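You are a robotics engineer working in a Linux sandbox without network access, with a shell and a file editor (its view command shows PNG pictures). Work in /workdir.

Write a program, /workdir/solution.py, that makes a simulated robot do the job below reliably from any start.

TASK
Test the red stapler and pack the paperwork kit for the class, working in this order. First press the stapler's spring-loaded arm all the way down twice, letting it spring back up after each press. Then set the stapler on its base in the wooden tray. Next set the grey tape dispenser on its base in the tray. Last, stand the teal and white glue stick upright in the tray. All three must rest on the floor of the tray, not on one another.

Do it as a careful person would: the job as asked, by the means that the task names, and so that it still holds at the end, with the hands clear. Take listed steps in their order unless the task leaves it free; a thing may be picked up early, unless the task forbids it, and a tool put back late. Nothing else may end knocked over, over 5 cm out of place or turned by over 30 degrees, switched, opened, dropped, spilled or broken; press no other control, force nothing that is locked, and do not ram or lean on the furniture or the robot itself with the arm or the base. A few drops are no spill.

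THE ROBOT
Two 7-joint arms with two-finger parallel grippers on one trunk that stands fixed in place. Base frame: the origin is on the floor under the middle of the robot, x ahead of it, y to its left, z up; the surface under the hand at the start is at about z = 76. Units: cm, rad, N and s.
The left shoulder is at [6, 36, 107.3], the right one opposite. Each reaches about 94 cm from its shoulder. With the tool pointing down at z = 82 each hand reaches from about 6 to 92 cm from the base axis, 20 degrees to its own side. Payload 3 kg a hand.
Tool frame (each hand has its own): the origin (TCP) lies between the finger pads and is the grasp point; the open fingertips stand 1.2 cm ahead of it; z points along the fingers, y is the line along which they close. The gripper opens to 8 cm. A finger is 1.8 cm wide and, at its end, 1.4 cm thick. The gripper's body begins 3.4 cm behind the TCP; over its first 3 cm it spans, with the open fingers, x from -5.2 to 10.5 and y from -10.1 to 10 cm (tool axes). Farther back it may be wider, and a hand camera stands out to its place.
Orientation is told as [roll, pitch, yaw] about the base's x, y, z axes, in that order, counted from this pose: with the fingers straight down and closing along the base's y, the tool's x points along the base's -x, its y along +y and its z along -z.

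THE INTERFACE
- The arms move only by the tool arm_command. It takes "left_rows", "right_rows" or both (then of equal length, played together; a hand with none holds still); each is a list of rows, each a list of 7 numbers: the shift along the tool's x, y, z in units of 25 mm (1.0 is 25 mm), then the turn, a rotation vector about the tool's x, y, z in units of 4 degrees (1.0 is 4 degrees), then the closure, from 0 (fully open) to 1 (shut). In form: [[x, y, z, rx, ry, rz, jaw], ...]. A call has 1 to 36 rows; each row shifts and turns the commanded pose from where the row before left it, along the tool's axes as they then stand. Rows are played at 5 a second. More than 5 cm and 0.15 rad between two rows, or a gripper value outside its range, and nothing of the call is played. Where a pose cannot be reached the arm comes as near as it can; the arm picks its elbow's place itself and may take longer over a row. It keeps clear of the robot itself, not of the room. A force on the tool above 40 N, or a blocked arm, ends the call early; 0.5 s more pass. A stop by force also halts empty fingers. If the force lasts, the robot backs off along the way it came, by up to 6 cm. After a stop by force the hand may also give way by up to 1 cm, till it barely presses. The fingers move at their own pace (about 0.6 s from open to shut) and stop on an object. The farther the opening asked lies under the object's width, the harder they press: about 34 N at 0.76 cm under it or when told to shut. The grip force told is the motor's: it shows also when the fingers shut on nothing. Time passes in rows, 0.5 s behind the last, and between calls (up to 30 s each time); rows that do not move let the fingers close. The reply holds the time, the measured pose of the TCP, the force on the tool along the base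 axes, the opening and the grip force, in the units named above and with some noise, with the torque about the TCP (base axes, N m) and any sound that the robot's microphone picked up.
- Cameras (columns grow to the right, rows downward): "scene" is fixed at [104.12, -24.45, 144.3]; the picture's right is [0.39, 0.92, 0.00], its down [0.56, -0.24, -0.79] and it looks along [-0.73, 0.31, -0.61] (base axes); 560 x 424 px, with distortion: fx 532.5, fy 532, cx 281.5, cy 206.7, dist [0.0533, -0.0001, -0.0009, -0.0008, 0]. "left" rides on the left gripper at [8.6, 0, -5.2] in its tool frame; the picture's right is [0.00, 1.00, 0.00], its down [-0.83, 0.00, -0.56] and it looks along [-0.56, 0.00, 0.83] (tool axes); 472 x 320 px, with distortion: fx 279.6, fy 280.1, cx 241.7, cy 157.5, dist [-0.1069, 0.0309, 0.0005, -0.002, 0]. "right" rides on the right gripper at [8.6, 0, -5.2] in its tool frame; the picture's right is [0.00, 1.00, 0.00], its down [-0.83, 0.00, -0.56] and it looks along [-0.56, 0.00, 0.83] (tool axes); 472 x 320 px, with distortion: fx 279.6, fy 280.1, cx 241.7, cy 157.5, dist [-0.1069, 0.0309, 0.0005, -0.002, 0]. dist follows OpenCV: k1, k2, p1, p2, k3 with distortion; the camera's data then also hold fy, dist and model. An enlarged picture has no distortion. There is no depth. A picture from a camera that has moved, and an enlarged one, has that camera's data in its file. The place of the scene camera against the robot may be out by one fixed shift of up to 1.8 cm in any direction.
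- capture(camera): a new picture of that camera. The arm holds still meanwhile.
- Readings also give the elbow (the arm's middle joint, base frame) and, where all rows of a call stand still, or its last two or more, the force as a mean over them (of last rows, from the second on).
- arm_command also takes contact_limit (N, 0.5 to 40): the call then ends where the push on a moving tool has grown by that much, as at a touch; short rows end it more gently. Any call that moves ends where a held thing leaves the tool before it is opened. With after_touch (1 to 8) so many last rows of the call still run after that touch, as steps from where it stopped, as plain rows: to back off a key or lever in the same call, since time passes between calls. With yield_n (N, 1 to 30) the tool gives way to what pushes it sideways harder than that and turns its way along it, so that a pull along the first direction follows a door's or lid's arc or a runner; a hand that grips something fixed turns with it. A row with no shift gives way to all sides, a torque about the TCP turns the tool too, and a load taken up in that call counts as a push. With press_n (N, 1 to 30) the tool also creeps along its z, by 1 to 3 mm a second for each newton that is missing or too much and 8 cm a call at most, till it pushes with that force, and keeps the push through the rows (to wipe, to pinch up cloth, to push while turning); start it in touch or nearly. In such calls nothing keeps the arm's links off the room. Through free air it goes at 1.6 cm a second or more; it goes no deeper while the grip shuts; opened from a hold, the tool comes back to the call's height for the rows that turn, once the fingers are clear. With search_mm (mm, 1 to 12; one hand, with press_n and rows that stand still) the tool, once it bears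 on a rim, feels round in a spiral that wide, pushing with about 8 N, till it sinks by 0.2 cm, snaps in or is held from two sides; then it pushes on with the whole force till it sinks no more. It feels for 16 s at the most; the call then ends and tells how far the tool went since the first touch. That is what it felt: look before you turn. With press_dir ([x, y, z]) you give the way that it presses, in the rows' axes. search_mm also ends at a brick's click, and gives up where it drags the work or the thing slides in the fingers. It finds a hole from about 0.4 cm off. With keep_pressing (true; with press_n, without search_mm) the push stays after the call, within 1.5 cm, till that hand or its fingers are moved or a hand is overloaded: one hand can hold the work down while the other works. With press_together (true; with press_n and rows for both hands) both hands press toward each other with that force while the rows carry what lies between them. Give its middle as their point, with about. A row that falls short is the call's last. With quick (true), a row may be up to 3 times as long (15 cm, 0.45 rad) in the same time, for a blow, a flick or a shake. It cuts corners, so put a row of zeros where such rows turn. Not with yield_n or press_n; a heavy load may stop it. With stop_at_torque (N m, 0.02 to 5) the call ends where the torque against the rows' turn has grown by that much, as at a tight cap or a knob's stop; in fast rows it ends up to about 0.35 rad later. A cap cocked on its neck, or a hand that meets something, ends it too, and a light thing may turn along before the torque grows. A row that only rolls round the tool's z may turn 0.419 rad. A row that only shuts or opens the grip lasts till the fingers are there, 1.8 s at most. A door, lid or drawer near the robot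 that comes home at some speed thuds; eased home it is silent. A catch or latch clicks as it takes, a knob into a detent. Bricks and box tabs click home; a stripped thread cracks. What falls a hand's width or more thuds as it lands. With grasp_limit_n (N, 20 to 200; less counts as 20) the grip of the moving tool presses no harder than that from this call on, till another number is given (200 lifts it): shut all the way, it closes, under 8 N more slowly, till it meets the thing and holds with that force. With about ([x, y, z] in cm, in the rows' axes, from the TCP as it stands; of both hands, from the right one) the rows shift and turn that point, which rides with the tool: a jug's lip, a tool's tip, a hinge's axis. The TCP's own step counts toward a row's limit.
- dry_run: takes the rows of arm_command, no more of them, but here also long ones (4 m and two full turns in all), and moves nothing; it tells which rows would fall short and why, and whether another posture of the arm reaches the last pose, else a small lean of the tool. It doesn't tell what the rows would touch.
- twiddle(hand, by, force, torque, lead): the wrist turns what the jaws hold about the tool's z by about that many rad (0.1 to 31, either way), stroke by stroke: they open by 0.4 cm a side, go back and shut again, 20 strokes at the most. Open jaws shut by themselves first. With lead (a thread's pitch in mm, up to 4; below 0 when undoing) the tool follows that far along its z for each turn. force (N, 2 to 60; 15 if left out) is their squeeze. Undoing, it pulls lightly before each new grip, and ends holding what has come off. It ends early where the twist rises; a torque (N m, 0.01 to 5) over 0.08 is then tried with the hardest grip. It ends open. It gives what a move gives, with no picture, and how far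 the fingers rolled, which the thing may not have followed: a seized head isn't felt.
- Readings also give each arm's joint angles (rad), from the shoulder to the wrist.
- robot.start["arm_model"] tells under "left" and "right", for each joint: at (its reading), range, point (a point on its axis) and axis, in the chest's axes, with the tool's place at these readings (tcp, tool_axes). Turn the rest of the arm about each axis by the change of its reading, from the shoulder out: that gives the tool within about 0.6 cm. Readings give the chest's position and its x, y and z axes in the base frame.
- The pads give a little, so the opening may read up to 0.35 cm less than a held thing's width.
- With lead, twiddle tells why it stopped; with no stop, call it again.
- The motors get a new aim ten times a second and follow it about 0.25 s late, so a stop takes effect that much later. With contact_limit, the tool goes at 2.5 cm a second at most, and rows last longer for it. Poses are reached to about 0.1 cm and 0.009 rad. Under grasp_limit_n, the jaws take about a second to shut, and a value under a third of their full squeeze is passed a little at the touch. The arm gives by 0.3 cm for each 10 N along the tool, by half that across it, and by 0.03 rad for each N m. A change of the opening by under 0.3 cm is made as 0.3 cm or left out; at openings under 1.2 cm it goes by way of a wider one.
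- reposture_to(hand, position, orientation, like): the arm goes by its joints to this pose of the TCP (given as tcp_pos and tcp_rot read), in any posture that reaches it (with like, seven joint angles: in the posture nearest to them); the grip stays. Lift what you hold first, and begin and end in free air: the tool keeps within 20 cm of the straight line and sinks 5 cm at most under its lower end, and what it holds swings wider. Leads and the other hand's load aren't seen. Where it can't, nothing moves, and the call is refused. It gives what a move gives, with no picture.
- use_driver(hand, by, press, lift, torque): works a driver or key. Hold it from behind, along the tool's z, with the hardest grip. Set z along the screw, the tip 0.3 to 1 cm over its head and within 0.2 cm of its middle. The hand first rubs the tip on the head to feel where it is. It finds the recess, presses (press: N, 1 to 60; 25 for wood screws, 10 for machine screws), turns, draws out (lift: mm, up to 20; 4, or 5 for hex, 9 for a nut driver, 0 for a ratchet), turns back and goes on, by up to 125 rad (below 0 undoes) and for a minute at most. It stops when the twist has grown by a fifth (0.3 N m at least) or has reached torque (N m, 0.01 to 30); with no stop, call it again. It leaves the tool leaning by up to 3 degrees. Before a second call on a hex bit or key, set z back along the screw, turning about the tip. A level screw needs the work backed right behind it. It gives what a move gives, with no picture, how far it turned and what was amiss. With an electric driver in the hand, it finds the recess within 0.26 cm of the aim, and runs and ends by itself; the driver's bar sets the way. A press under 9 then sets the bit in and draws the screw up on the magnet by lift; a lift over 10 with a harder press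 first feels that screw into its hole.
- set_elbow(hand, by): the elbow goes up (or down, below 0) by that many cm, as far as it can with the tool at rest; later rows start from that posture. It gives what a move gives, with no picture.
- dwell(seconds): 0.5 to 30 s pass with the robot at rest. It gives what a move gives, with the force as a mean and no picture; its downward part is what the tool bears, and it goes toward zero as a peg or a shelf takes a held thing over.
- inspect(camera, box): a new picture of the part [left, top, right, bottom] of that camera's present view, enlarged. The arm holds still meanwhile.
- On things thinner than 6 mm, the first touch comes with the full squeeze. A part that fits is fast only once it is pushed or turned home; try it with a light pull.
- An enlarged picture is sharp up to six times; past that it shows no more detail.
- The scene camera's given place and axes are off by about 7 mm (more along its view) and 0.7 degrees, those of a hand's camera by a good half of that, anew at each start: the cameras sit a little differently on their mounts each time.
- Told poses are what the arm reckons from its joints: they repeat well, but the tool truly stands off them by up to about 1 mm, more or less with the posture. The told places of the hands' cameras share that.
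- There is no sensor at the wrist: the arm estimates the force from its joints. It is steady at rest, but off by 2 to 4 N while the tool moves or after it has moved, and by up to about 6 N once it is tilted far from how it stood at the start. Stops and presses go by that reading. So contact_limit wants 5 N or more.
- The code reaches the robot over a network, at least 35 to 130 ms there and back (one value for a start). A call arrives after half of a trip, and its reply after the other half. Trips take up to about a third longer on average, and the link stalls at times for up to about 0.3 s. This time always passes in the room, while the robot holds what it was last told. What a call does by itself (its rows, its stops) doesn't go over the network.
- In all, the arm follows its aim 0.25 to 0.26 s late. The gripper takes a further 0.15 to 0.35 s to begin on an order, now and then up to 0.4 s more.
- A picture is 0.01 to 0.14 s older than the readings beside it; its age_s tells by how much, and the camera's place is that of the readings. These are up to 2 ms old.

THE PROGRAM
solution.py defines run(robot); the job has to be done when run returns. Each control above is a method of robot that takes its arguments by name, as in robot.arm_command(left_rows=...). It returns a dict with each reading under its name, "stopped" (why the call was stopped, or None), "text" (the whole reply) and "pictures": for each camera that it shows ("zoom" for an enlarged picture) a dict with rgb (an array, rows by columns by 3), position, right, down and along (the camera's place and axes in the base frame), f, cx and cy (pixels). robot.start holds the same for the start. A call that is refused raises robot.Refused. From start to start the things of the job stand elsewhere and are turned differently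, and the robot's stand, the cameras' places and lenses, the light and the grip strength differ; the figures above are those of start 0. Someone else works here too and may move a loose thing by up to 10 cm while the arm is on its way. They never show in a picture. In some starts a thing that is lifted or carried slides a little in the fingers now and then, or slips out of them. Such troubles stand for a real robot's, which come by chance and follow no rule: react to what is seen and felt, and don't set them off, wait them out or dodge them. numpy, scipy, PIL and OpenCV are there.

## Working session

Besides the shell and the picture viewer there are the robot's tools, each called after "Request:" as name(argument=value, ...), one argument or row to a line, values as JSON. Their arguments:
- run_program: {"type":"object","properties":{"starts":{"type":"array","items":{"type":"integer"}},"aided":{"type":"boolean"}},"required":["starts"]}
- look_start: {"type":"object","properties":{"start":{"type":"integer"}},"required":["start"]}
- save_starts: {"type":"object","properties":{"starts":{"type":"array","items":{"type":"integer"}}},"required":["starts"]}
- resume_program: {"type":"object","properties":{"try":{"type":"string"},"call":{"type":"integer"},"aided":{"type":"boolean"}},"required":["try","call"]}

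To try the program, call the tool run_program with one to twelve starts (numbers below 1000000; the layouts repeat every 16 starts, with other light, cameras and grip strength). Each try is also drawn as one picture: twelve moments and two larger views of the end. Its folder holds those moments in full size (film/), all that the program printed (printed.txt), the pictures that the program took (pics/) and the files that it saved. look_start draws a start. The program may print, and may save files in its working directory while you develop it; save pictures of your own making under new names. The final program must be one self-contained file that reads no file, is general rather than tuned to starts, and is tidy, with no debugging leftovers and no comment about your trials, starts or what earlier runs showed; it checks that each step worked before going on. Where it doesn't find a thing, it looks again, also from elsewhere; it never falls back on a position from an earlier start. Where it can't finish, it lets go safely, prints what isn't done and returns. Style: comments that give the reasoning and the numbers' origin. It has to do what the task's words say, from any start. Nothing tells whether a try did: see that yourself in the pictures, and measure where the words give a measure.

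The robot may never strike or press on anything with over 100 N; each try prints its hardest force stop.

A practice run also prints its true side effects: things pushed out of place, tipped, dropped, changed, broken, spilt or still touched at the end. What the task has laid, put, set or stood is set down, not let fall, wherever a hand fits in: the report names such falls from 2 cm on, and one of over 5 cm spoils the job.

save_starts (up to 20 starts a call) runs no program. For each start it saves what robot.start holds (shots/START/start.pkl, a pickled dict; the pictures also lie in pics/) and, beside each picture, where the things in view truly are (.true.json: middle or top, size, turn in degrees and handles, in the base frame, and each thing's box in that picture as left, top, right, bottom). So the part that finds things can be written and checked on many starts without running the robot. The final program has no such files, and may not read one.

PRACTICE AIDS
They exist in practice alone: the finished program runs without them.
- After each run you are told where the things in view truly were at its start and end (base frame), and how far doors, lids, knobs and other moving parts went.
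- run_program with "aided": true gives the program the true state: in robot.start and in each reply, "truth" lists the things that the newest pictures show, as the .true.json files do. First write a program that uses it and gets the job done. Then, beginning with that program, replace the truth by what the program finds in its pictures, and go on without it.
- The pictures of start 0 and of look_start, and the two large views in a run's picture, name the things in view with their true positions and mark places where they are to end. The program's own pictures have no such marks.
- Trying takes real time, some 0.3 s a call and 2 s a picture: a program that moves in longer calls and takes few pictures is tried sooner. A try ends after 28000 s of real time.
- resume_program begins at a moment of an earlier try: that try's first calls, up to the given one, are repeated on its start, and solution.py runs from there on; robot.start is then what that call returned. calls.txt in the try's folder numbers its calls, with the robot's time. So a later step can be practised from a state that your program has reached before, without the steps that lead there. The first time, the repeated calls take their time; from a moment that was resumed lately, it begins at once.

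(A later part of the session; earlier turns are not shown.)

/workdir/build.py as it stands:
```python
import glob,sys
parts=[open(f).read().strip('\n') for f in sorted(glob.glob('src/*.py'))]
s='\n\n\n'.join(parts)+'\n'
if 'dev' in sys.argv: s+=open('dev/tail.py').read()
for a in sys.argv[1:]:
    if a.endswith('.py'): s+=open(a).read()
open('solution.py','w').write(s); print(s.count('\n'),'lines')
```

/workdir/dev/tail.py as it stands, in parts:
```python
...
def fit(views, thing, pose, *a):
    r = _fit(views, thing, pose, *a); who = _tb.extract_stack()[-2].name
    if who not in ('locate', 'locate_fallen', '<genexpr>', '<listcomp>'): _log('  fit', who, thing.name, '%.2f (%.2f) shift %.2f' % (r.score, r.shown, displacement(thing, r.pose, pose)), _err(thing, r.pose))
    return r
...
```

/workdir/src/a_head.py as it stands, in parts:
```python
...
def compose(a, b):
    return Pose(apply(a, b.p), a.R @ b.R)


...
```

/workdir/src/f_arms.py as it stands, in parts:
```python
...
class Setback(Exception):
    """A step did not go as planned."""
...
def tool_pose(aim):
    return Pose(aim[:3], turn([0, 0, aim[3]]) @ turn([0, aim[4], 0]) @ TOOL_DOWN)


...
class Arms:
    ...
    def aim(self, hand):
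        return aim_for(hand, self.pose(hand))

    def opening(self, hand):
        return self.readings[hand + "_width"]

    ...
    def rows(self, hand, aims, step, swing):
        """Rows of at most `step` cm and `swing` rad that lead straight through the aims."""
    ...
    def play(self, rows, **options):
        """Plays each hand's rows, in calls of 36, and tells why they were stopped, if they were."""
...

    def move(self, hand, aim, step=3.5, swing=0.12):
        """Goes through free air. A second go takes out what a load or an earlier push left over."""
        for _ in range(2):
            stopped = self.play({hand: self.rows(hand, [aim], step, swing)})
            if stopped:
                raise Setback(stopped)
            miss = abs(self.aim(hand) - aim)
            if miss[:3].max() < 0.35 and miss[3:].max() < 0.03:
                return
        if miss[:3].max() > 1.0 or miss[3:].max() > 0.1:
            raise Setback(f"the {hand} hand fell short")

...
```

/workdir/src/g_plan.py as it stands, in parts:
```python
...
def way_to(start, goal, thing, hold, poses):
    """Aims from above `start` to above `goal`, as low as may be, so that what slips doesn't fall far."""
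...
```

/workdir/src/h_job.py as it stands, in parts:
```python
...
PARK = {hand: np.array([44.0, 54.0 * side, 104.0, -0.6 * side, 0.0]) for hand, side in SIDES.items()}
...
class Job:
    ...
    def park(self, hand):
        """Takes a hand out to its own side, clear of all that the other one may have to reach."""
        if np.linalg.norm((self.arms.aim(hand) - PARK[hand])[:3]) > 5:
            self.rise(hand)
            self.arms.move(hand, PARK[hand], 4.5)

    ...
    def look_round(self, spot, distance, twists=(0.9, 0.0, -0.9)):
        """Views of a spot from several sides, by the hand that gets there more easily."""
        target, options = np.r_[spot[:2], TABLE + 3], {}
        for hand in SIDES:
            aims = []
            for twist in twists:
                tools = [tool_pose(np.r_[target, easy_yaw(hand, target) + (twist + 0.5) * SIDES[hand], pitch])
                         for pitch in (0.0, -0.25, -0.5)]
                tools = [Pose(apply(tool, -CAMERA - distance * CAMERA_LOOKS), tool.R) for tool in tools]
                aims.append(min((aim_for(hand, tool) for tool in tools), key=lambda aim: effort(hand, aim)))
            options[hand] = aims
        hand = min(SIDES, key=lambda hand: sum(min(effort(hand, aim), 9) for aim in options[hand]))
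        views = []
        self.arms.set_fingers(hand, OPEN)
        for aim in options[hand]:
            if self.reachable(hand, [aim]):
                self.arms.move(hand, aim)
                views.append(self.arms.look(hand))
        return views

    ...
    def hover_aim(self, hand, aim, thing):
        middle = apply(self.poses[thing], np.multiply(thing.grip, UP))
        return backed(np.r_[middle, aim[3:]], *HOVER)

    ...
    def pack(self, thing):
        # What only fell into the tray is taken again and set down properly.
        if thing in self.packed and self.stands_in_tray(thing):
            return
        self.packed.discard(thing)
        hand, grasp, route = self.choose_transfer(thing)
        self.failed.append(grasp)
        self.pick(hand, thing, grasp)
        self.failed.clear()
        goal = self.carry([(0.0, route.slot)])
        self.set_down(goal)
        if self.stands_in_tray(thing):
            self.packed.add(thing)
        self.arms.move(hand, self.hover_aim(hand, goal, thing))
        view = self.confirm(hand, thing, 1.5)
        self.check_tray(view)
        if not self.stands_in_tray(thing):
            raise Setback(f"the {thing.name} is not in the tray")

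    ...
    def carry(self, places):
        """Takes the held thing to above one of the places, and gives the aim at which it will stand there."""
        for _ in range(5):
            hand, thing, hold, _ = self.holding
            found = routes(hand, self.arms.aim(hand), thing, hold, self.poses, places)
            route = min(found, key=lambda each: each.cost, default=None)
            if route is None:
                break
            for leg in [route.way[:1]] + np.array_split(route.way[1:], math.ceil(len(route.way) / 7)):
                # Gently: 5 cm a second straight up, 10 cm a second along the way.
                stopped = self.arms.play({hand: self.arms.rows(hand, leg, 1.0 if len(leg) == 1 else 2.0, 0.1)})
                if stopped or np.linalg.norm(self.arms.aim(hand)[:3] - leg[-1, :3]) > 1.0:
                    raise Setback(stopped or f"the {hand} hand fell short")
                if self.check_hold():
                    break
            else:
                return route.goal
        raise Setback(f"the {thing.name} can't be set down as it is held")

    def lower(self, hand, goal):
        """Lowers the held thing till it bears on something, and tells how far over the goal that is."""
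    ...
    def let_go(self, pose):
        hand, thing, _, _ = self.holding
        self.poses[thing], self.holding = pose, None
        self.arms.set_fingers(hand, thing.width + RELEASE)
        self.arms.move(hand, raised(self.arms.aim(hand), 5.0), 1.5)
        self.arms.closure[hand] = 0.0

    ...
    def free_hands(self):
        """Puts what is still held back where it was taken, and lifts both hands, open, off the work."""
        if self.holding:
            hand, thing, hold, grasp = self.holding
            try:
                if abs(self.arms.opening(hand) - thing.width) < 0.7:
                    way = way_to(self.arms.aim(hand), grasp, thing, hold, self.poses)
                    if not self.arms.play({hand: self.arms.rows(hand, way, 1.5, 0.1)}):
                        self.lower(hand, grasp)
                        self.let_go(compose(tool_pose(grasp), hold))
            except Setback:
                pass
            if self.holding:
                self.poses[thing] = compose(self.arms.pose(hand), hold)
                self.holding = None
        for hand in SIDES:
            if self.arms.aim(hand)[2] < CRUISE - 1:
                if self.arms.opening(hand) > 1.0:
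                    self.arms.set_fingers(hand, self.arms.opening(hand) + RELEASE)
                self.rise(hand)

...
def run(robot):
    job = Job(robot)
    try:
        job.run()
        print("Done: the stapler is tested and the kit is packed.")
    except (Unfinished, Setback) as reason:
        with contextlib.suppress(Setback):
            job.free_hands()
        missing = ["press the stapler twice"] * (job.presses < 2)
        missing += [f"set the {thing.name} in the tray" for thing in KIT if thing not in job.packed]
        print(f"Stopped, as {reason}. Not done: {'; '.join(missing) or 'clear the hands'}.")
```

Request:
run_program(
  starts=[114,115,117,119,112,113],
  aided=true,
)

```text
start 114: the program ran to its end; ended at 193 s after 143 calls; force stops 0; side effects: none; picture: runs/020_start114/film.png
truly, at the start (base frame, cm): stapler arm middle [61.4, 29.0, 80.1], turned to -0.0 degrees (shut 0.0, open 9.0); stapler middle [61.5, 29.1, 77.6], turned -130.0 degrees; tray top [54.4, -1.3, 76.6], turned 59.0 degrees; tape dispenser middle [60.4, -25.9, 79.6], turned -111.0 degrees; glue stick middle [87.7, 10.5, 80.8], turned -179.0 degrees; wooden project tray middle [54.4, -1.3, 77.4], turned 59.0 degrees; braided zip pull middle [77.4, -10.1, 76.4], turned 8.0 degrees; braided zip pull middle [77.4, -4.9, 76.4], turned -6.0 degrees; flip lid middle [86.8, -4.9, 80.9], turned to -0.0 degrees (shut 0.0, open 140.0); flip lid middle [88.2, -4.8, 80.9], turned to -0.0 degrees (shut 0.0, open 140.0); pattern handout middle [89.5, 27.7, 76.0], its own corners [[73.8, 36.9, 76.0], [75.6, 16.0, 76.3], [105.2, 18.4, 76.0], [103.4, 39.3, 76.0]], 100% lying open; pale pink bead box middle [86.8, -5.0, 78.4], turned -85.0 degrees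; receipt pad middle [79.0, -30.0, 76.4], turned -90.0 degrees; pattern handout middle [87.8, 40.4, 76.0], its own corners [[74.1, 52.3, 76.0], [72.0, 31.4, 76.0], [101.6, 28.6, 76.5], [103.6, 49.5, 76.0]], 100% lying open; flip lid middle [89.5, -4.6, 80.9], turned to -0.0 degrees (shut 0.0, open 140.0); silver bead box middle [88.2, -5.0, 78.4], turned -87.0 degrees
truly, at the end (base frame, cm): stapler arm middle [48.8, -1.0, 80.7], turned to -0.0 degrees (shut 0.0, open 9.0); stapler middle [48.9, -0.9, 78.2], turned -122.0 degrees; tray top [54.4, -1.3, 76.6], turned 59.0 degrees; tape dispenser middle [56.3, -5.2, 80.2], turned -122.0 degrees; glue stick middle [55.2, 7.7, 81.4], turned -66.0 degrees
truly, parts that move: stapler arm turns from 0 (shut) to 9 (open) degrees: -0 at the start, -0 to 9 on the way, -0 at the end; flip lid turns from 0 (shut) to 140 (open) degrees: -0 at the start, -0 to -0 on the way, -0 at the end; flip lid turns from 0 (shut) to 140 (open) degrees: -0 at the start, -0 to -0 on the way, -0 at the end; flip lid turns from 0 (shut) to 140 (open) degrees: -0 at the start, -0 to -0 on the way, -0 at the end; flip lid turns from 0 (shut) to 140 (open) degrees: -0 at the start, -0 to -0 on the way, -0 at the end; purple lighter key slides from 0 (shut) to 5 (open) mm: -0 at the start, -0 to -0 on the way, -0 at the end; flip lid turns from 0 (shut) to 140 (open) degrees: -0 at the start, -0 to -0 on the way, -0 at the end
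86 115.3 Setback: toppled (injected)
143 193.3 Done: the stapler is tested and the kit is packed.

start 115: the program ran to its end; ended at 307 s after 217 calls; force stops 0; side effects: none; picture: runs/020_start115/film.png
truly, at the start (base frame, cm): stapler arm middle [48.9, 12.5, 80.1], turned to -0.0 degrees (shut 0.0, open 9.0); stapler middle [49.0, 12.6, 77.6], turned -114.0 degrees; tray top [50.9, -6.7, 76.6], turned -176.0 degrees; tape dispenser middle [52.5, -29.6, 79.6], turned -68.0 degrees; glue stick middle [66.8, 10.0, 80.8], turned 154.0 degrees; receipt pad middle [74.0, -35.0, 76.4], turned -90.0 degrees; braided zip pull middle [72.4, -15.1, 76.4], turned 8.0 degrees; braided zip pull middle [72.4, -9.9, 76.4], turned -6.0 degrees; wooden project tray middle [50.9, -6.7, 77.4], turned -176.0 degrees; flip lid middle [81.8, -9.9, 80.9], turned to -0.0 degrees (shut 0.0, open 140.0); flip lid middle [83.2, -9.8, 80.9], turned to -0.0 degrees (shut 0.0, open 140.0); bead jar lid middle [69.0, 55.0, 84.4], turned -90.0 degrees; pale pink bead box middle [81.8, -10.0, 78.4], turned -85.0 degrees; flip lid middle [84.5, -9.6, 80.9], turned to -0.0 degrees (shut 0.0, open 140.0); silver bead box middle [83.2, -10.0, 78.4], turned -87.0 degrees; flip lid middle [85.8, -9.7, 80.9], turned to -0.0 degrees (shut 0.0, open 140.0)
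truly, at the end (base frame, cm): stapler arm middle [47.7, -2.1, 80.7], turned to -0.0 degrees (shut 0.0, open 9.0); stapler middle [47.9, -2.1, 78.2], turned -176.0 degrees; tray top [50.9, -6.7, 76.6], turned -176.0 degrees; tape dispenser middle [48.8, -10.7, 80.2], turned -177.0 degrees; glue stick middle [59.4, -4.1, 81.4], turned -163.0 degrees
truly, parts that move: stapler arm turns from 0 (shut) to 9 (open) degrees: -0 at the start, -0 to 9 on the way, -0 at the end; flip lid turns from 0 (shut) to 140 (open) degrees: -0 at the start, -0 to -0 on the way, -0 at the end; flip lid turns from 0 (shut) to 140 (open) degrees: -0 at the start, -0 to -0 on the way, -0 at the end; flip lid turns from 0 (shut) to 140 (open) degrees: -0 at the start, -0 to -0 on the way, -0 at the end; flip lid turns from 0 (shut) to 140 (open) degrees: -0 at the start, -0 to -0 on the way, -0 at the end; flip lid turns from 0 (shut) to 140 (open) degrees: -0 at the start, -0 to -0 on the way, -0 at the end
87 121.0 Setback: toppled (injected)
116 158.0 Setback: the glue stick is not where it was
159 221.8 Setback: the glue stick is not in the tray
217 307.0 Done: the stapler is tested and the kit is packed.

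start 117: the program ran to its end; ended at 318 s after 229 calls; force stops 0; side effects: none; picture: runs/020_start117/film.png
truly, at the start (base frame, cm): stapler arm middle [47.8, 28.5, 80.1], turned to -0.0 degrees (shut 0.0, open 9.0); stapler middle [47.9, 28.4, 77.6], turned 133.0 degrees; tray top [50.2, 6.3, 76.6], turned 106.0 degrees; tape dispenser middle [50.2, -19.1, 79.6], turned -108.0 degrees; glue stick middle [65.9, 6.2, 80.8], turned 76.0 degrees; braided zip pull middle [72.4, -10.1, 76.4], turned 8.0 degrees; braided zip pull middle [72.4, -4.9, 76.4], turned -6.0 degrees; flip lid middle [81.8, -4.9, 80.9], turned to -0.0 degrees (shut 0.0, open 140.0); flip lid middle [83.2, -4.8, 80.9], turned to -0.0 degrees (shut 0.0, open 140.0); flip lid middle [84.5, -4.6, 80.9], turned to -0.0 degrees (shut 0.0, open 140.0); pale pink bead box middle [81.8, -5.0, 78.4], turned -85.0 degrees; flip lid middle [85.8, -4.7, 80.9], turned to -0.0 degrees (shut 0.0, open 140.0); silver bead box middle [83.2, -5.0, 78.4], turned -87.0 degrees; peach bead box middle [84.5, -4.8, 78.4], turned -85.0 degrees; wooden project tray middle [50.2, 6.3, 77.4], turned 106.0 degrees; pale pink bead box middle [85.9, -4.8, 78.4], turned -86.0 degrees
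truly, at the end (base frame, cm): stapler arm middle [54.1, 10.5, 80.7], turned to -0.0 degrees (shut 0.0, open 9.0); stapler middle [54.2, 10.4, 78.2], turned 106.0 degrees; tray top [50.2, 6.3, 76.6], turned 106.0 degrees; tape dispenser middle [45.8, 7.8, 80.2], turned -74.0 degrees; glue stick middle [52.4, -1.9, 81.4], turned 25.0 degrees
truly, parts that move: stapler arm turns from 0 (shut) to 9 (open) degrees: -0 at the start, -0 to 9 on the way, -0 at the end; flip lid turns from 0 (shut) to 140 (open) degrees: -0 at the start, -0 to -0 on the way, -0 at the end; flip lid turns from 0 (shut) to 140 (open) degrees: -0 at the start, -0 to -0 on the way, -0 at the end; flip lid turns from 0 (shut) to 140 (open) degrees: -0 at the start, -0 to -0 on the way, -0 at the end; flip lid turns from 0 (shut) to 140 (open) degrees: -0 at the start, -0 to -0 on the way, -0 at the end
97 134.0 Setback: toppled (injected)
142 195.3 Setback: the glue stick is not in the tray
171 235.7 Setback: the glue stick is not where it was
229 317.9 Done: the stapler is tested and the kit is packed.

start 119: the program ran to its end; ended at 321 s after 256 calls; force stops 0; side effects: none; picture: runs/020_start119/film.png
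truly, at the start (base frame, cm): stapler arm middle [53.5, 29.8, 80.1], turned to -0.0 degrees (shut 0.0, open 9.0); stapler middle [53.4, 29.9, 77.6], turned -62.0 degrees; tray top [53.7, 4.0, 76.6], turned 25.0 degrees; tape dispenser middle [44.9, -43.6, 79.7], turned -124.0 degrees; glue stick middle [61.7, -21.0, 80.8], turned 76.0 degrees; wooden project tray middle [53.7, 4.0, 77.4], turned 25.0 degrees; braided zip pull middle [72.4, -20.1, 76.4], turned 8.0 degrees; braided zip pull middle [72.4, -14.9, 76.4], turned -6.0 degrees; bead jar lid middle [69.0, 50.0, 84.4], turned -90.0 degrees; flip lid middle [81.8, -14.9, 80.9], turned to -0.0 degrees (shut 0.0, open 140.0); receipt pad middle [74.0, -40.0, 76.4], turned -90.0 degrees; flip lid middle [83.2, -14.8, 80.9], turned to -0.0 degrees (shut 0.0, open 140.0); flip lid middle [84.5, -14.6, 80.9], turned to -0.0 degrees (shut 0.0, open 140.0); pale pink bead box middle [81.8, -15.0, 78.4], turned -85.0 degrees; bead jar middle [69.0, 50.0, 80.4], turned -90.0 degrees; flip lid middle [85.8, -14.7, 80.9], turned to -0.0 degrees (shut 0.0, open 140.0)
truly, at the end (base frame, cm): stapler arm middle [53.9, 9.1, 80.7], turned to -0.0 degrees (shut 0.0, open 9.0); stapler middle [54.1, 9.2, 78.2], turned -154.0 degrees; tray top [53.7, 4.0, 76.6], turned 25.0 degrees; tape dispenser middle [57.5, 1.6, 80.2], turned -155.0 degrees; glue stick middle [47.9, -3.6, 81.4], turned -47.0 degrees; bead jar middle [69.0, 50.0, 80.4], turned -90.0 degrees; receipt pad middle [74.0, -40.0, 76.4], turned -90.0 degrees
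truly, parts that move: stapler arm turns from 0 (shut) to 9 (open) degrees: -0 at the start, -0 to 9 on the way, -0 at the end; flip lid turns from 0 (shut) to 140 (open) degrees: -0 at the start, -0 to -0 on the way, -0 at the end; flip lid turns from 0 (shut) to 140 (open) degrees: -0 at the start, -0 to -0 on the way, -0 at the end; flip lid turns from 0 (shut) to 140 (open) degrees: -0 at the start, -0 to -0 on the way, -0 at the end; flip lid turns from 0 (shut) to 140 (open) degrees: -0 at the start, -0 to -0 on the way, -0 at the end; flip lid turns from 0 (shut) to 140 (open) degrees: -0 at the start, -0 to -0 on the way, -0 at the end
16 20.8 Setback: the stapler is not where it was
116 146.0 Setback: toppled (injected)
161 205.5 Setback: the glue stick is not in the tray
212 272.3 Setback: the right hand fell short
215 275.2 Setback: the right hand fell short
218 277.8 Setback: the right hand fell short
221 280.2 Setback: the right hand fell short
224 282.8 Setback: the right hand fell short
256 321.2 Done: the stapler is tested and the kit is packed.

start 112: the program ran to its end; ended at 200 s after 141 calls; force stops 0; side effects: none; picture: runs/020_start112/film.png
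truly, at the start (base frame, cm): stapler arm middle [54.6, 26.8, 80.1], turned to -0.0 degrees (shut 0.0, open 9.0); stapler middle [54.6, 26.7, 77.6], turned 110.0 degrees; tray top [48.2, 5.0, 76.6], turned -86.0 degrees; tape dispenser middle [45.8, -25.1, 79.6], turned -133.0 degrees; glue stick middle [67.1, 12.2, 80.8], turned -77.0 degrees; braided zip pull middle [72.4, -10.1, 76.4], turned 8.0 degrees; braided zip pull middle [72.4, -4.9, 76.4], turned -6.0 degrees; wooden project tray middle [48.2, 5.0, 77.4], turned -86.0 degrees; flip lid middle [81.8, -4.9, 80.9], turned to -0.0 degrees (shut 0.0, open 140.0); bead jar lid middle [69.0, 60.0, 84.4], turned -90.0 degrees; flip lid middle [83.2, -4.8, 80.9], turned to -0.0 degrees (shut 0.0, open 140.0); pale pink bead box middle [81.8, -5.0, 78.4], turned -85.0 degrees; receipt pad middle [74.0, -30.0, 76.4], turned -90.0 degrees; flip lid middle [84.5, -4.6, 80.9], turned to -0.0 degrees (shut 0.0, open 140.0); silver bead box middle [83.2, -5.0, 78.4], turned -87.0 degrees; flip lid middle [85.8, -4.7, 80.9], turned to -0.0 degrees (shut 0.0, open 140.0)
truly, at the end (base frame, cm): stapler arm middle [53.2, 2.7, 80.7], turned to -0.0 degrees (shut 0.0, open 9.0); stapler middle [53.2, 2.5, 78.2], turned 94.0 degrees; tray top [48.2, 5.0, 76.6], turned -86.0 degrees; tape dispenser middle [44.7, 2.2, 80.2], turned -86.0 degrees; glue stick middle [51.8, 13.7, 81.4], turned -78.0 degrees; bead jar lid middle [69.0, 60.0, 84.4], turned -90.0 degrees; bead jar lid middle [69.0, 69.0, 84.4], turned -90.0 degrees; bead jar middle [69.0, 60.0, 80.4], turned -90.0 degrees; bead jar middle [69.0, 69.0, 80.4], turned -90.0 degrees
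truly, parts that move: stapler arm turns from 0 (shut) to 9 (open) degrees: -0 at the start, -0 to 9 on the way, -0 at the end; flip lid turns from 0 (shut) to 140 (open) degrees: -0 at the start, -0 to -0 on the way, -0 at the end; flip lid turns from 0 (shut) to 140 (open) degrees: -0 at the start, -0 to -0 on the way, -0 at the end; flip lid turns from 0 (shut) to 140 (open) degrees: -0 at the start, -0 to -0 on the way, -0 at the end; flip lid turns from 0 (shut) to 140 (open) degrees: -0 at the start, -0 to -0 on the way, -0 at the end; flip lid turns from 0 (shut) to 140 (open) degrees: -0 at the start, -0 to -0 on the way, -0 at the end
88 129.5 Setback: toppled (injected)
141 199.5 Done: the stapler is tested and the kit is packed.

start 113: the program ran to its end; ended at 256 s after 187 calls; force stops 0; side effects: none; picture: runs/020_start113/film.png
truly, at the start (base frame, cm): stapler arm middle [54.5, 25.1, 80.1], turned to -0.0 degrees (shut 0.0, open 9.0); stapler middle [54.5, 25.2, 77.6], turned -109.0 degrees; tray top [57.7, -4.2, 76.6], turned 118.0 degrees; tape dispenser middle [50.5, -31.4, 79.6], turned -91.0 degrees; glue stick middle [63.6, 15.3, 80.8], turned -61.0 degrees; wooden project tray middle [57.7, -4.2, 77.4], turned 118.0 degrees; braided zip pull middle [77.4, -20.1, 76.4], turned 8.0 degrees; braided zip pull middle [77.4, -14.9, 76.4], turned -6.0 degrees; flip lid middle [86.8, -14.9, 80.9], turned to -0.0 degrees (shut 0.0, open 140.0); flip lid middle [88.2, -14.8, 80.9], turned to -0.0 degrees (shut 0.0, open 140.0); pale pink bead box middle [86.8, -15.0, 78.4], turned -85.0 degrees; bead jar lid middle [74.0, 50.0, 84.4], turned -90.0 degrees; flip lid middle [89.5, -14.6, 80.9], turned to -0.0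 degrees (shut 0.0, open 140.0); silver bead box middle [88.2, -15.0, 78.4], turned -87.0 degrees; flip lid middle [90.8, -14.7, 80.9], turned to -0.0 degrees (shut 0.0, open 140.0); peach bead box middle [89.5, -14.8, 78.4], turned -85.0 degrees
truly, at the end (base frame, cm): stapler arm middle [63.3, -4.5, 80.7], turned to -0.0 degrees (shut 0.0, open 9.0); stapler middle [63.2, -4.4, 78.2], turned -61.0 degrees; tray top [57.7, -4.2, 76.6], turned 118.0 degrees; tape dispenser middle [55.6, -8.4, 80.2], turned -62.0 degrees; glue stick middle [51.9, 2.2, 81.4], turned -106.0 degrees
truly, parts that move: stapler arm turns from 0 (shut) to 9 (open) degrees: -0 at the start, -0 to 9 on the way, -0 at the end; flip lid turns from 0 (shut) to 140 (open) degrees: -0 at the start, -0 to -0 on the way, -0 at the end; flip lid turns from 0 (shut) to 140 (open) degrees: -0 at the start, -0 to -0 on the way, -0 at the end; flip lid turns from 0 (shut) to 140 (open) degrees: -0 at the start, -0 to -0 on the way, -0 at the end; flip lid turns from 0 (shut) to 140 (open) degrees: -0 at the start, -0 to -0 on the way, -0 at the end; flip lid turns from 0 (shut) to 140 (open) degrees: -0 at the start, -0 to -0 on the way, -0 at the end; purple lighter key slides from 0 (shut) to 5 (open) mm: -0 at the start, -0 to -0 on the way, -0 at the end
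88 119.1 Setback: toppled (injected)
131 179.8 Setback: the glue stick is not in the tray
187 256.4 Done: the stapler is tested and the kit is packed.
```

```bash
cd /workdir && awk '$1>=196 && $1<=232' runs/020_start119/trace.txt | cut -c1-260; echo; awk '$1>=108 && $1<=116' runs/020_start115/trace.txt | cut -c1-200; echo;  awk '$1>=152 && $1<=172' runs/020_start117/trace.txt | cut -c1-200; echo; awk '$1>=10 && $1<=28' runs/020_start119/trace.txt | cut -c1-200
```

```text
196 252.6 SLID glue stick [1.61 0.05 2.3 ] tilt 64 [81.5, 88.4] 2.35
197 252.6   fit locate_held glue stick 0.00 (0.00) shift 0.00 err [0.03 0.29 0.02] 0
197 252.6   fit locate_held glue stick 0.00 (0.00) shift 0.00 err [0.03 0.29 0.02] 0
197 252.6   fit locate_held glue stick 0.00 (0.16) shift 0.04 err [ 0.03  0.3  -1.15] 0
197 252.6   fit locate_held glue stick -0.21 (0.51) shift 0.00 err [ 0.03  0.29 -2.39] 0
197 252.6   fit check_tray tray 0.00 (0.00) shift 0.00 err [-0.05 -0.22  0.  ] 0
198 254.6 SLID glue stick [1.6  0.03 2.22] tilt 43 [81.2, 90.4] 2.35
199 254.6   fit locate_held glue stick 0.00 (0.00) shift 0.00 err [0.12 0.24 0.04] 0
199 254.6   fit locate_held glue stick 0.00 (0.00) shift 0.00 err [0.12 0.24 0.04] 0
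199 254.6   fit locate_held glue stick 0.00 (0.17) shift 0.24 err [ 0.12  0.23 -0.93] 0
199 254.6   fit locate_held glue stick 0.03 (0.86) shift 1.48 err [ 0.02 -0.17 -3.78] 0
199 254.6   fit check_tray tray 0.00 (0.00) shift 0.00 err [-0.05 -0.22  0.  ] 0
200 256.7 SLID glue stick [ 1.57 -0.01  2.2 ] tilt 22 [81.1, 91.2] 2.35
201 256.7   fit locate_held glue stick 0.00 (0.00) shift 0.00 err [0.14 0.16 0.1 ] 0
201 256.7   fit locate_held glue stick 0.00 (0.00) shift 0.00 err [0.14 0.16 0.1 ] 0
201 256.7   fit locate_held glue stick 0.03 (0.22) shift 0.24 err [ 0.08  0.09 -0.88] 0
201 256.7   fit locate_held glue stick -0.02 (0.75) shift 0.66 err [ 0.19  0.2  -2.96] 0
201 256.7   fit check_tray tray 0.75 (0.37) shift 0.67 err [-0.2   0.39  0.  ] 0
202 258.8 SLID glue stick [ 1.63 -0.13  2.21] tilt 1 [81.3, 91.0] 2.35
203 258.8   fit locate_held glue stick 0.00 (0.00) shift 0.00 err [0.12 0.1  0.22] 0
203 258.8   fit locate_held glue stick 0.00 (0.00) shift 0.00 err [0.12 0.1  0.22] 0
203 258.8   fit locate_held glue stick -0.15 (0.28) shift 0.15 err [ 0.02  0.05 -0.87] 0
203 258.8   fit locate_held glue stick 0.11 (0.71) shift 0.43 err [ 0.35  0.22 -2.52] 0
203 258.8   fit check_tray tray 0.86 (0.12) shift 0.30 err [-0.15 -0.02  0.  ] 1
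203 258.8 > set_down [47.12 -3.75 83.9   0.44 -0.87]
204 263.7 feel True dz [ 0.05 -0.02  0.79] [-2.0, -1.4, 0.8]
204 263.7 > let_go
208 268.4   fit confirm glue stick 0.94 (1.00) shift 0.49 err [-0.44 -0.06  0.05] 0
208 268.4   fit check_tray tray 0.84 (0.53) shift 0.47 err [-0.08  0.13  0.  ] 1
208 268.4 > inspect
211 271.4 TEXT right hand out of reach, approached as far as the arm can: row 1 (row 1: joint 1 at its end (1 is at the shoulder); short by 0.5 cm and 0.0 rad)
212 272.3 TEXT right hand out of reach, approached as far as the arm can: row 1 (row 1: joint 1 at its end (1 is at the shoulder); short by 3.8 cm and 0.07 rad)
212 272.3 PRINT Setback: the right hand fell short
212 272.3 > recover tray
212 272.3 > find tray
214 274.0 TEXT right hand out of reach, approached as far as the arm can: row 1 (row 1: joint 1 at its end (1 is at the shoulder); short by 3.5 cm and 0.07 rad)
215 275.2 TEXT right hand out of reach, approached as far as the arm can: row 2 (row 2: joint 1, 4 at its end (1 is at the shoulder); short by 3.2 cm and 0.052 rad)
215 275.2 PRINT Setback: the right hand fell short
215 275.2 > recover tray
215 275.2 > find tray
217 276.9 TEXT right hand out of reach, approached as far as the arm can: row 1 (row 1: joint 1, 4 at its end (1 is at the shoulder); short by 3.1 cm and 0.052 rad)
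218 277.8 TEXT right hand out of reach, approached as far as the arm can: row 1 (row 1: joint 1, 4 at its end (1 is at the shoulder); short by 3.4 cm and 0.07 rad)
218 277.8 PRINT Setback: the right hand fell short
218 277.8 > recover tray
218 277.8 > find tray
220 279.4 TEXT right hand out of reach, approached as far as the arm can: row 1 (row 1: joint 1, 4 at its end (1 is at the shoulder); short by 3.3 cm and 0.052 rad)
221 280.2 TEXT right hand out of reach, approached as far as the arm can: row 1 (row 1: joint 1, 4 at its end (1 is at the shoulder); short by 3.2 cm and 0.052 rad)
221 280.2 PRINT Setback: the right hand fell short
221 280.2 > recover tray
221 280.2 > find tray
223 281.9 TEXT right hand out of reach, approached as far as the arm can: row 1 (row 1: joint 1, 4 at its end (1 is at the shoulder); short by 3.1 cm and 0.052 rad)
224 282.8 TEXT right hand out of reach, approached as far as the arm can: row 1 (row 1: joint 1, 4 at its end (1 is at the shoulder); short by 3.4 cm and 0.07 rad)
224 282.8 PRINT Setback: the right hand fell short
224 282.8 > recover tray
224 282.8 > find tray

110 143.6 > find stapler
110 143.6   locate stapler 0.84 (3.00) [47.78 -2.04 76.6 ] tilt 0 up [0. 0. 1.] err [-0.12  0.06 -0.  ] 1
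110 143.6 > find tape dispenser
110 143.6   locate tape dispenser 0.72 (3.00) [ 48.85 -10.67  76.6 ] tilt 0 up [0. 0. 1.] err [ 0.05  0.03 -0.  ] 1
110 143.6 > find tray
110 143.6   locate tray 0.78 (1.93) [51.13 -6.62 76.  ] tilt 0 up [0. 0. 1.] err [0.23 0.08 0.  ] 0
110 143.6 > pack glue stick
112 152.1 > pick left glue stick [64.14  8.59 77.72 -2.51 -0.  ]
114 156.8   fit confirm glue stick 0.67 (1.00) shift 0.17 err [-0.09  0.11 -0.13] 0
116 158.0   fit confirm glue stick 0.35 (1.00) shift 0.22 err [-0.24  0.06 -0.13] 0
116 158.0 PRINT Setback: the glue stick is not where it was
116 158.0 > recover glue stick

154 209.6   locate glue stick 0.86 (3.00) [ 45.31 -19.38  77.17] tilt 90 up [1.   0.08 0.  ] err [ 0.04 -0.27 -0.13] 0
154 209.6 > inspect
165 223.3 > find stapler
165 223.3   locate stapler 0.84 (3.00) [54.   10.38 76.6 ] tilt 0 up [0. 0. 1.] err [-0.2  -0.02 -0.  ] 1
165 223.3 > find tape dispenser
165 223.3   locate tape dispenser 0.68 (2.87) [45.9   7.71 76.6 ] tilt 0 up [0. 0. 1.] err [ 0.1  -0.09 -0.  ] 2
165 223.3 > find tray
165 223.3   locate tray 0.83 (2.12) [50.06  6.15 76.  ] tilt 0 up [0. 0. 1.] err [-0.14 -0.15  0.  ] -0
165 223.3 > pack glue stick
167 230.5 > pick right glue stick [ 52.58 -18.77  78.02   0.08   0.7 ]
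169 234.5   fit confirm glue stick 0.90 (1.00) shift 0.60 err [-0.08  0.02 -0.13] 0
170 235.7 MOVED glue stick [50.1, -18.7, 77.3] 90.0 -> [54.9, -20.2, 77.3] 83.0 tilt 90
171 235.7 MOVED glue stick [54.9, -20.2, 77.3] 83.0 -> [56.3, -20.3, 77.3] -99.0 tilt 90
171 235.7   fit confirm glue stick 0.02 (1.00) shift 1.93 err [-7.71  1.04 -0.13] 0
171 235.7 PRINT Setback: the glue stick is not where it was
171 235.7 > recover glue stick
172 237.9 MOVED glue stick [56.3, -20.3, 77.3] -99.0 -> [58.5, -21.1, 77.3] -101.0 tilt 90

11 13.1 DRY {'stopped': None, 'text': 'every row is in reach', 'every row is in reach': ''}
13 17.9   fit confirm stapler 0.95 (0.91) shift 0.07 err [-0.09 -0.14 -0.  ] 0
15 20.8 MOVED stapler [53.4, 29.9, 77.6] -62.0 -> [50.6, 22.4, 77.6] -75.0 tilt 0
15 20.8 feel False dz [ 0.03  0.01 -0.05] [1.2, -0.1, 0.0]
16 20.8   fit confirm stapler -0.00 (0.34) shift 0.00 err [ 2.71  7.36 -0.  ] 13
16 20.8 PRINT Setback: the stapler is not where it was
16 20.8 > recover stapler
17 22.2 > find stapler
27 32.1   locate stapler 0.93 (3.00) [50.45 22.24 76.  ] tilt 0 up [0. 0. 1.] err [-0.15 -0.16  0.  ] 0
27 32.1 > inspect
```

```bash
cd /workdir && python3 - <<'E'
def rep(a,b):
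    global s
    assert s.count(a)==1,(a,s.count(a)); s=s.replace(a,b)
p='src/f_arms.py'; s=open(p).read()
rep('''    def move(self, hand, aim, step=3.5, swing=0.12):
        """Goes through free air. A second go takes out what a load or an earlier push left over."""
        for _ in range(2):
            stopped = self.play({hand: self.rows(hand, [aim], step, swing)})
            if stopped:
                raise Setback(stopped)
''','''    def go(self, hand, aims, step=3.5, swing=0.12):
        """Goes through free air, as near to the aims as the arm can."""
        stopped = self.play({hand: self.rows(hand, aims, step, swing)})
        if stopped:
            raise Setback(stopped)

    def move(self, hand, aim, step=3.5):
        """Goes right to the aim. A second go takes out what a load or an earlier push left over."""
        for _ in range(2):
            self.go(hand, [aim], step)
''')
open(p,'w').write(s)
p='src/h_job.py'; s=open(p).read()
rep('''            self.arms.move(hand, PARK[hand], 4.5)''','''            self.arms.go(hand, [PARK[hand]], 4.5)''')
rep('''                self.arms.move(hand, aim)
                views.append''','''                self.arms.go(hand, [aim])
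                views.append''')
rep('''                stopped = self.arms.play({hand: self.arms.rows(hand, leg, 1.0 if len(leg) == 1 else 2.0, 0.1)})
                if stopped or np.linalg.norm(self.arms.aim(hand)[:3] - leg[-1, :3]) > 1.0:
                    raise Setback(stopped or f"the {hand} hand fell short")
''','''                self.arms.go(hand, leg, 1.0 if len(leg) == 1 else 2.0, 0.1)
                if np.linalg.norm(self.arms.aim(hand)[:3] - leg[-1, :3]) > 1.0:
                    raise Setback(f"the {hand} hand fell short")
''')
rep('''        self.arms.move(hand, self.hover_aim(hand, goal, thing))
        view''','''        self.arms.go(hand, [self.hover_aim(hand, goal, thing)])
        view''')
rep('''            try:
                if abs(self.arms.opening(hand) - thing.width) < 0.7:
                    way = way_to(self.arms.aim(hand), grasp, thing, hold, self.poses)
                    if not self.arms.play({hand: self.arms.rows(hand, way, 1.5, 0.1)}):
                        self.lower(hand, grasp)
                        self.let_go(compose(tool_pose(grasp), hold))
            except Setback:
                pass
''','''            with contextlib.suppress(Setback):
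                if abs(self.arms.opening(hand) - thing.width) < 0.7:
                    self.arms.go(hand, way_to(self.arms.aim(hand), grasp, thing, hold, self.poses), 1.5, 0.1)
                    self.lower(hand, grasp)
                    self.let_go(compose(tool_pose(grasp), hold))
''')
open(p,'w').write(s)
E
sed -i "s/if who not in ('locate', 'locate_fallen',/if who not in ('locate', 'locate_held', 'locate_fallen',/" dev/tail.py
grep -n "arms.move(.*,.*,.*,.*,.*)" src/h_job.py; python3 build.py dev
```

```text
235:        self.arms.move(hand, backed(self.aim_again(hand, grasp, thing, thing.grip), 6.0))
1371 lines
```

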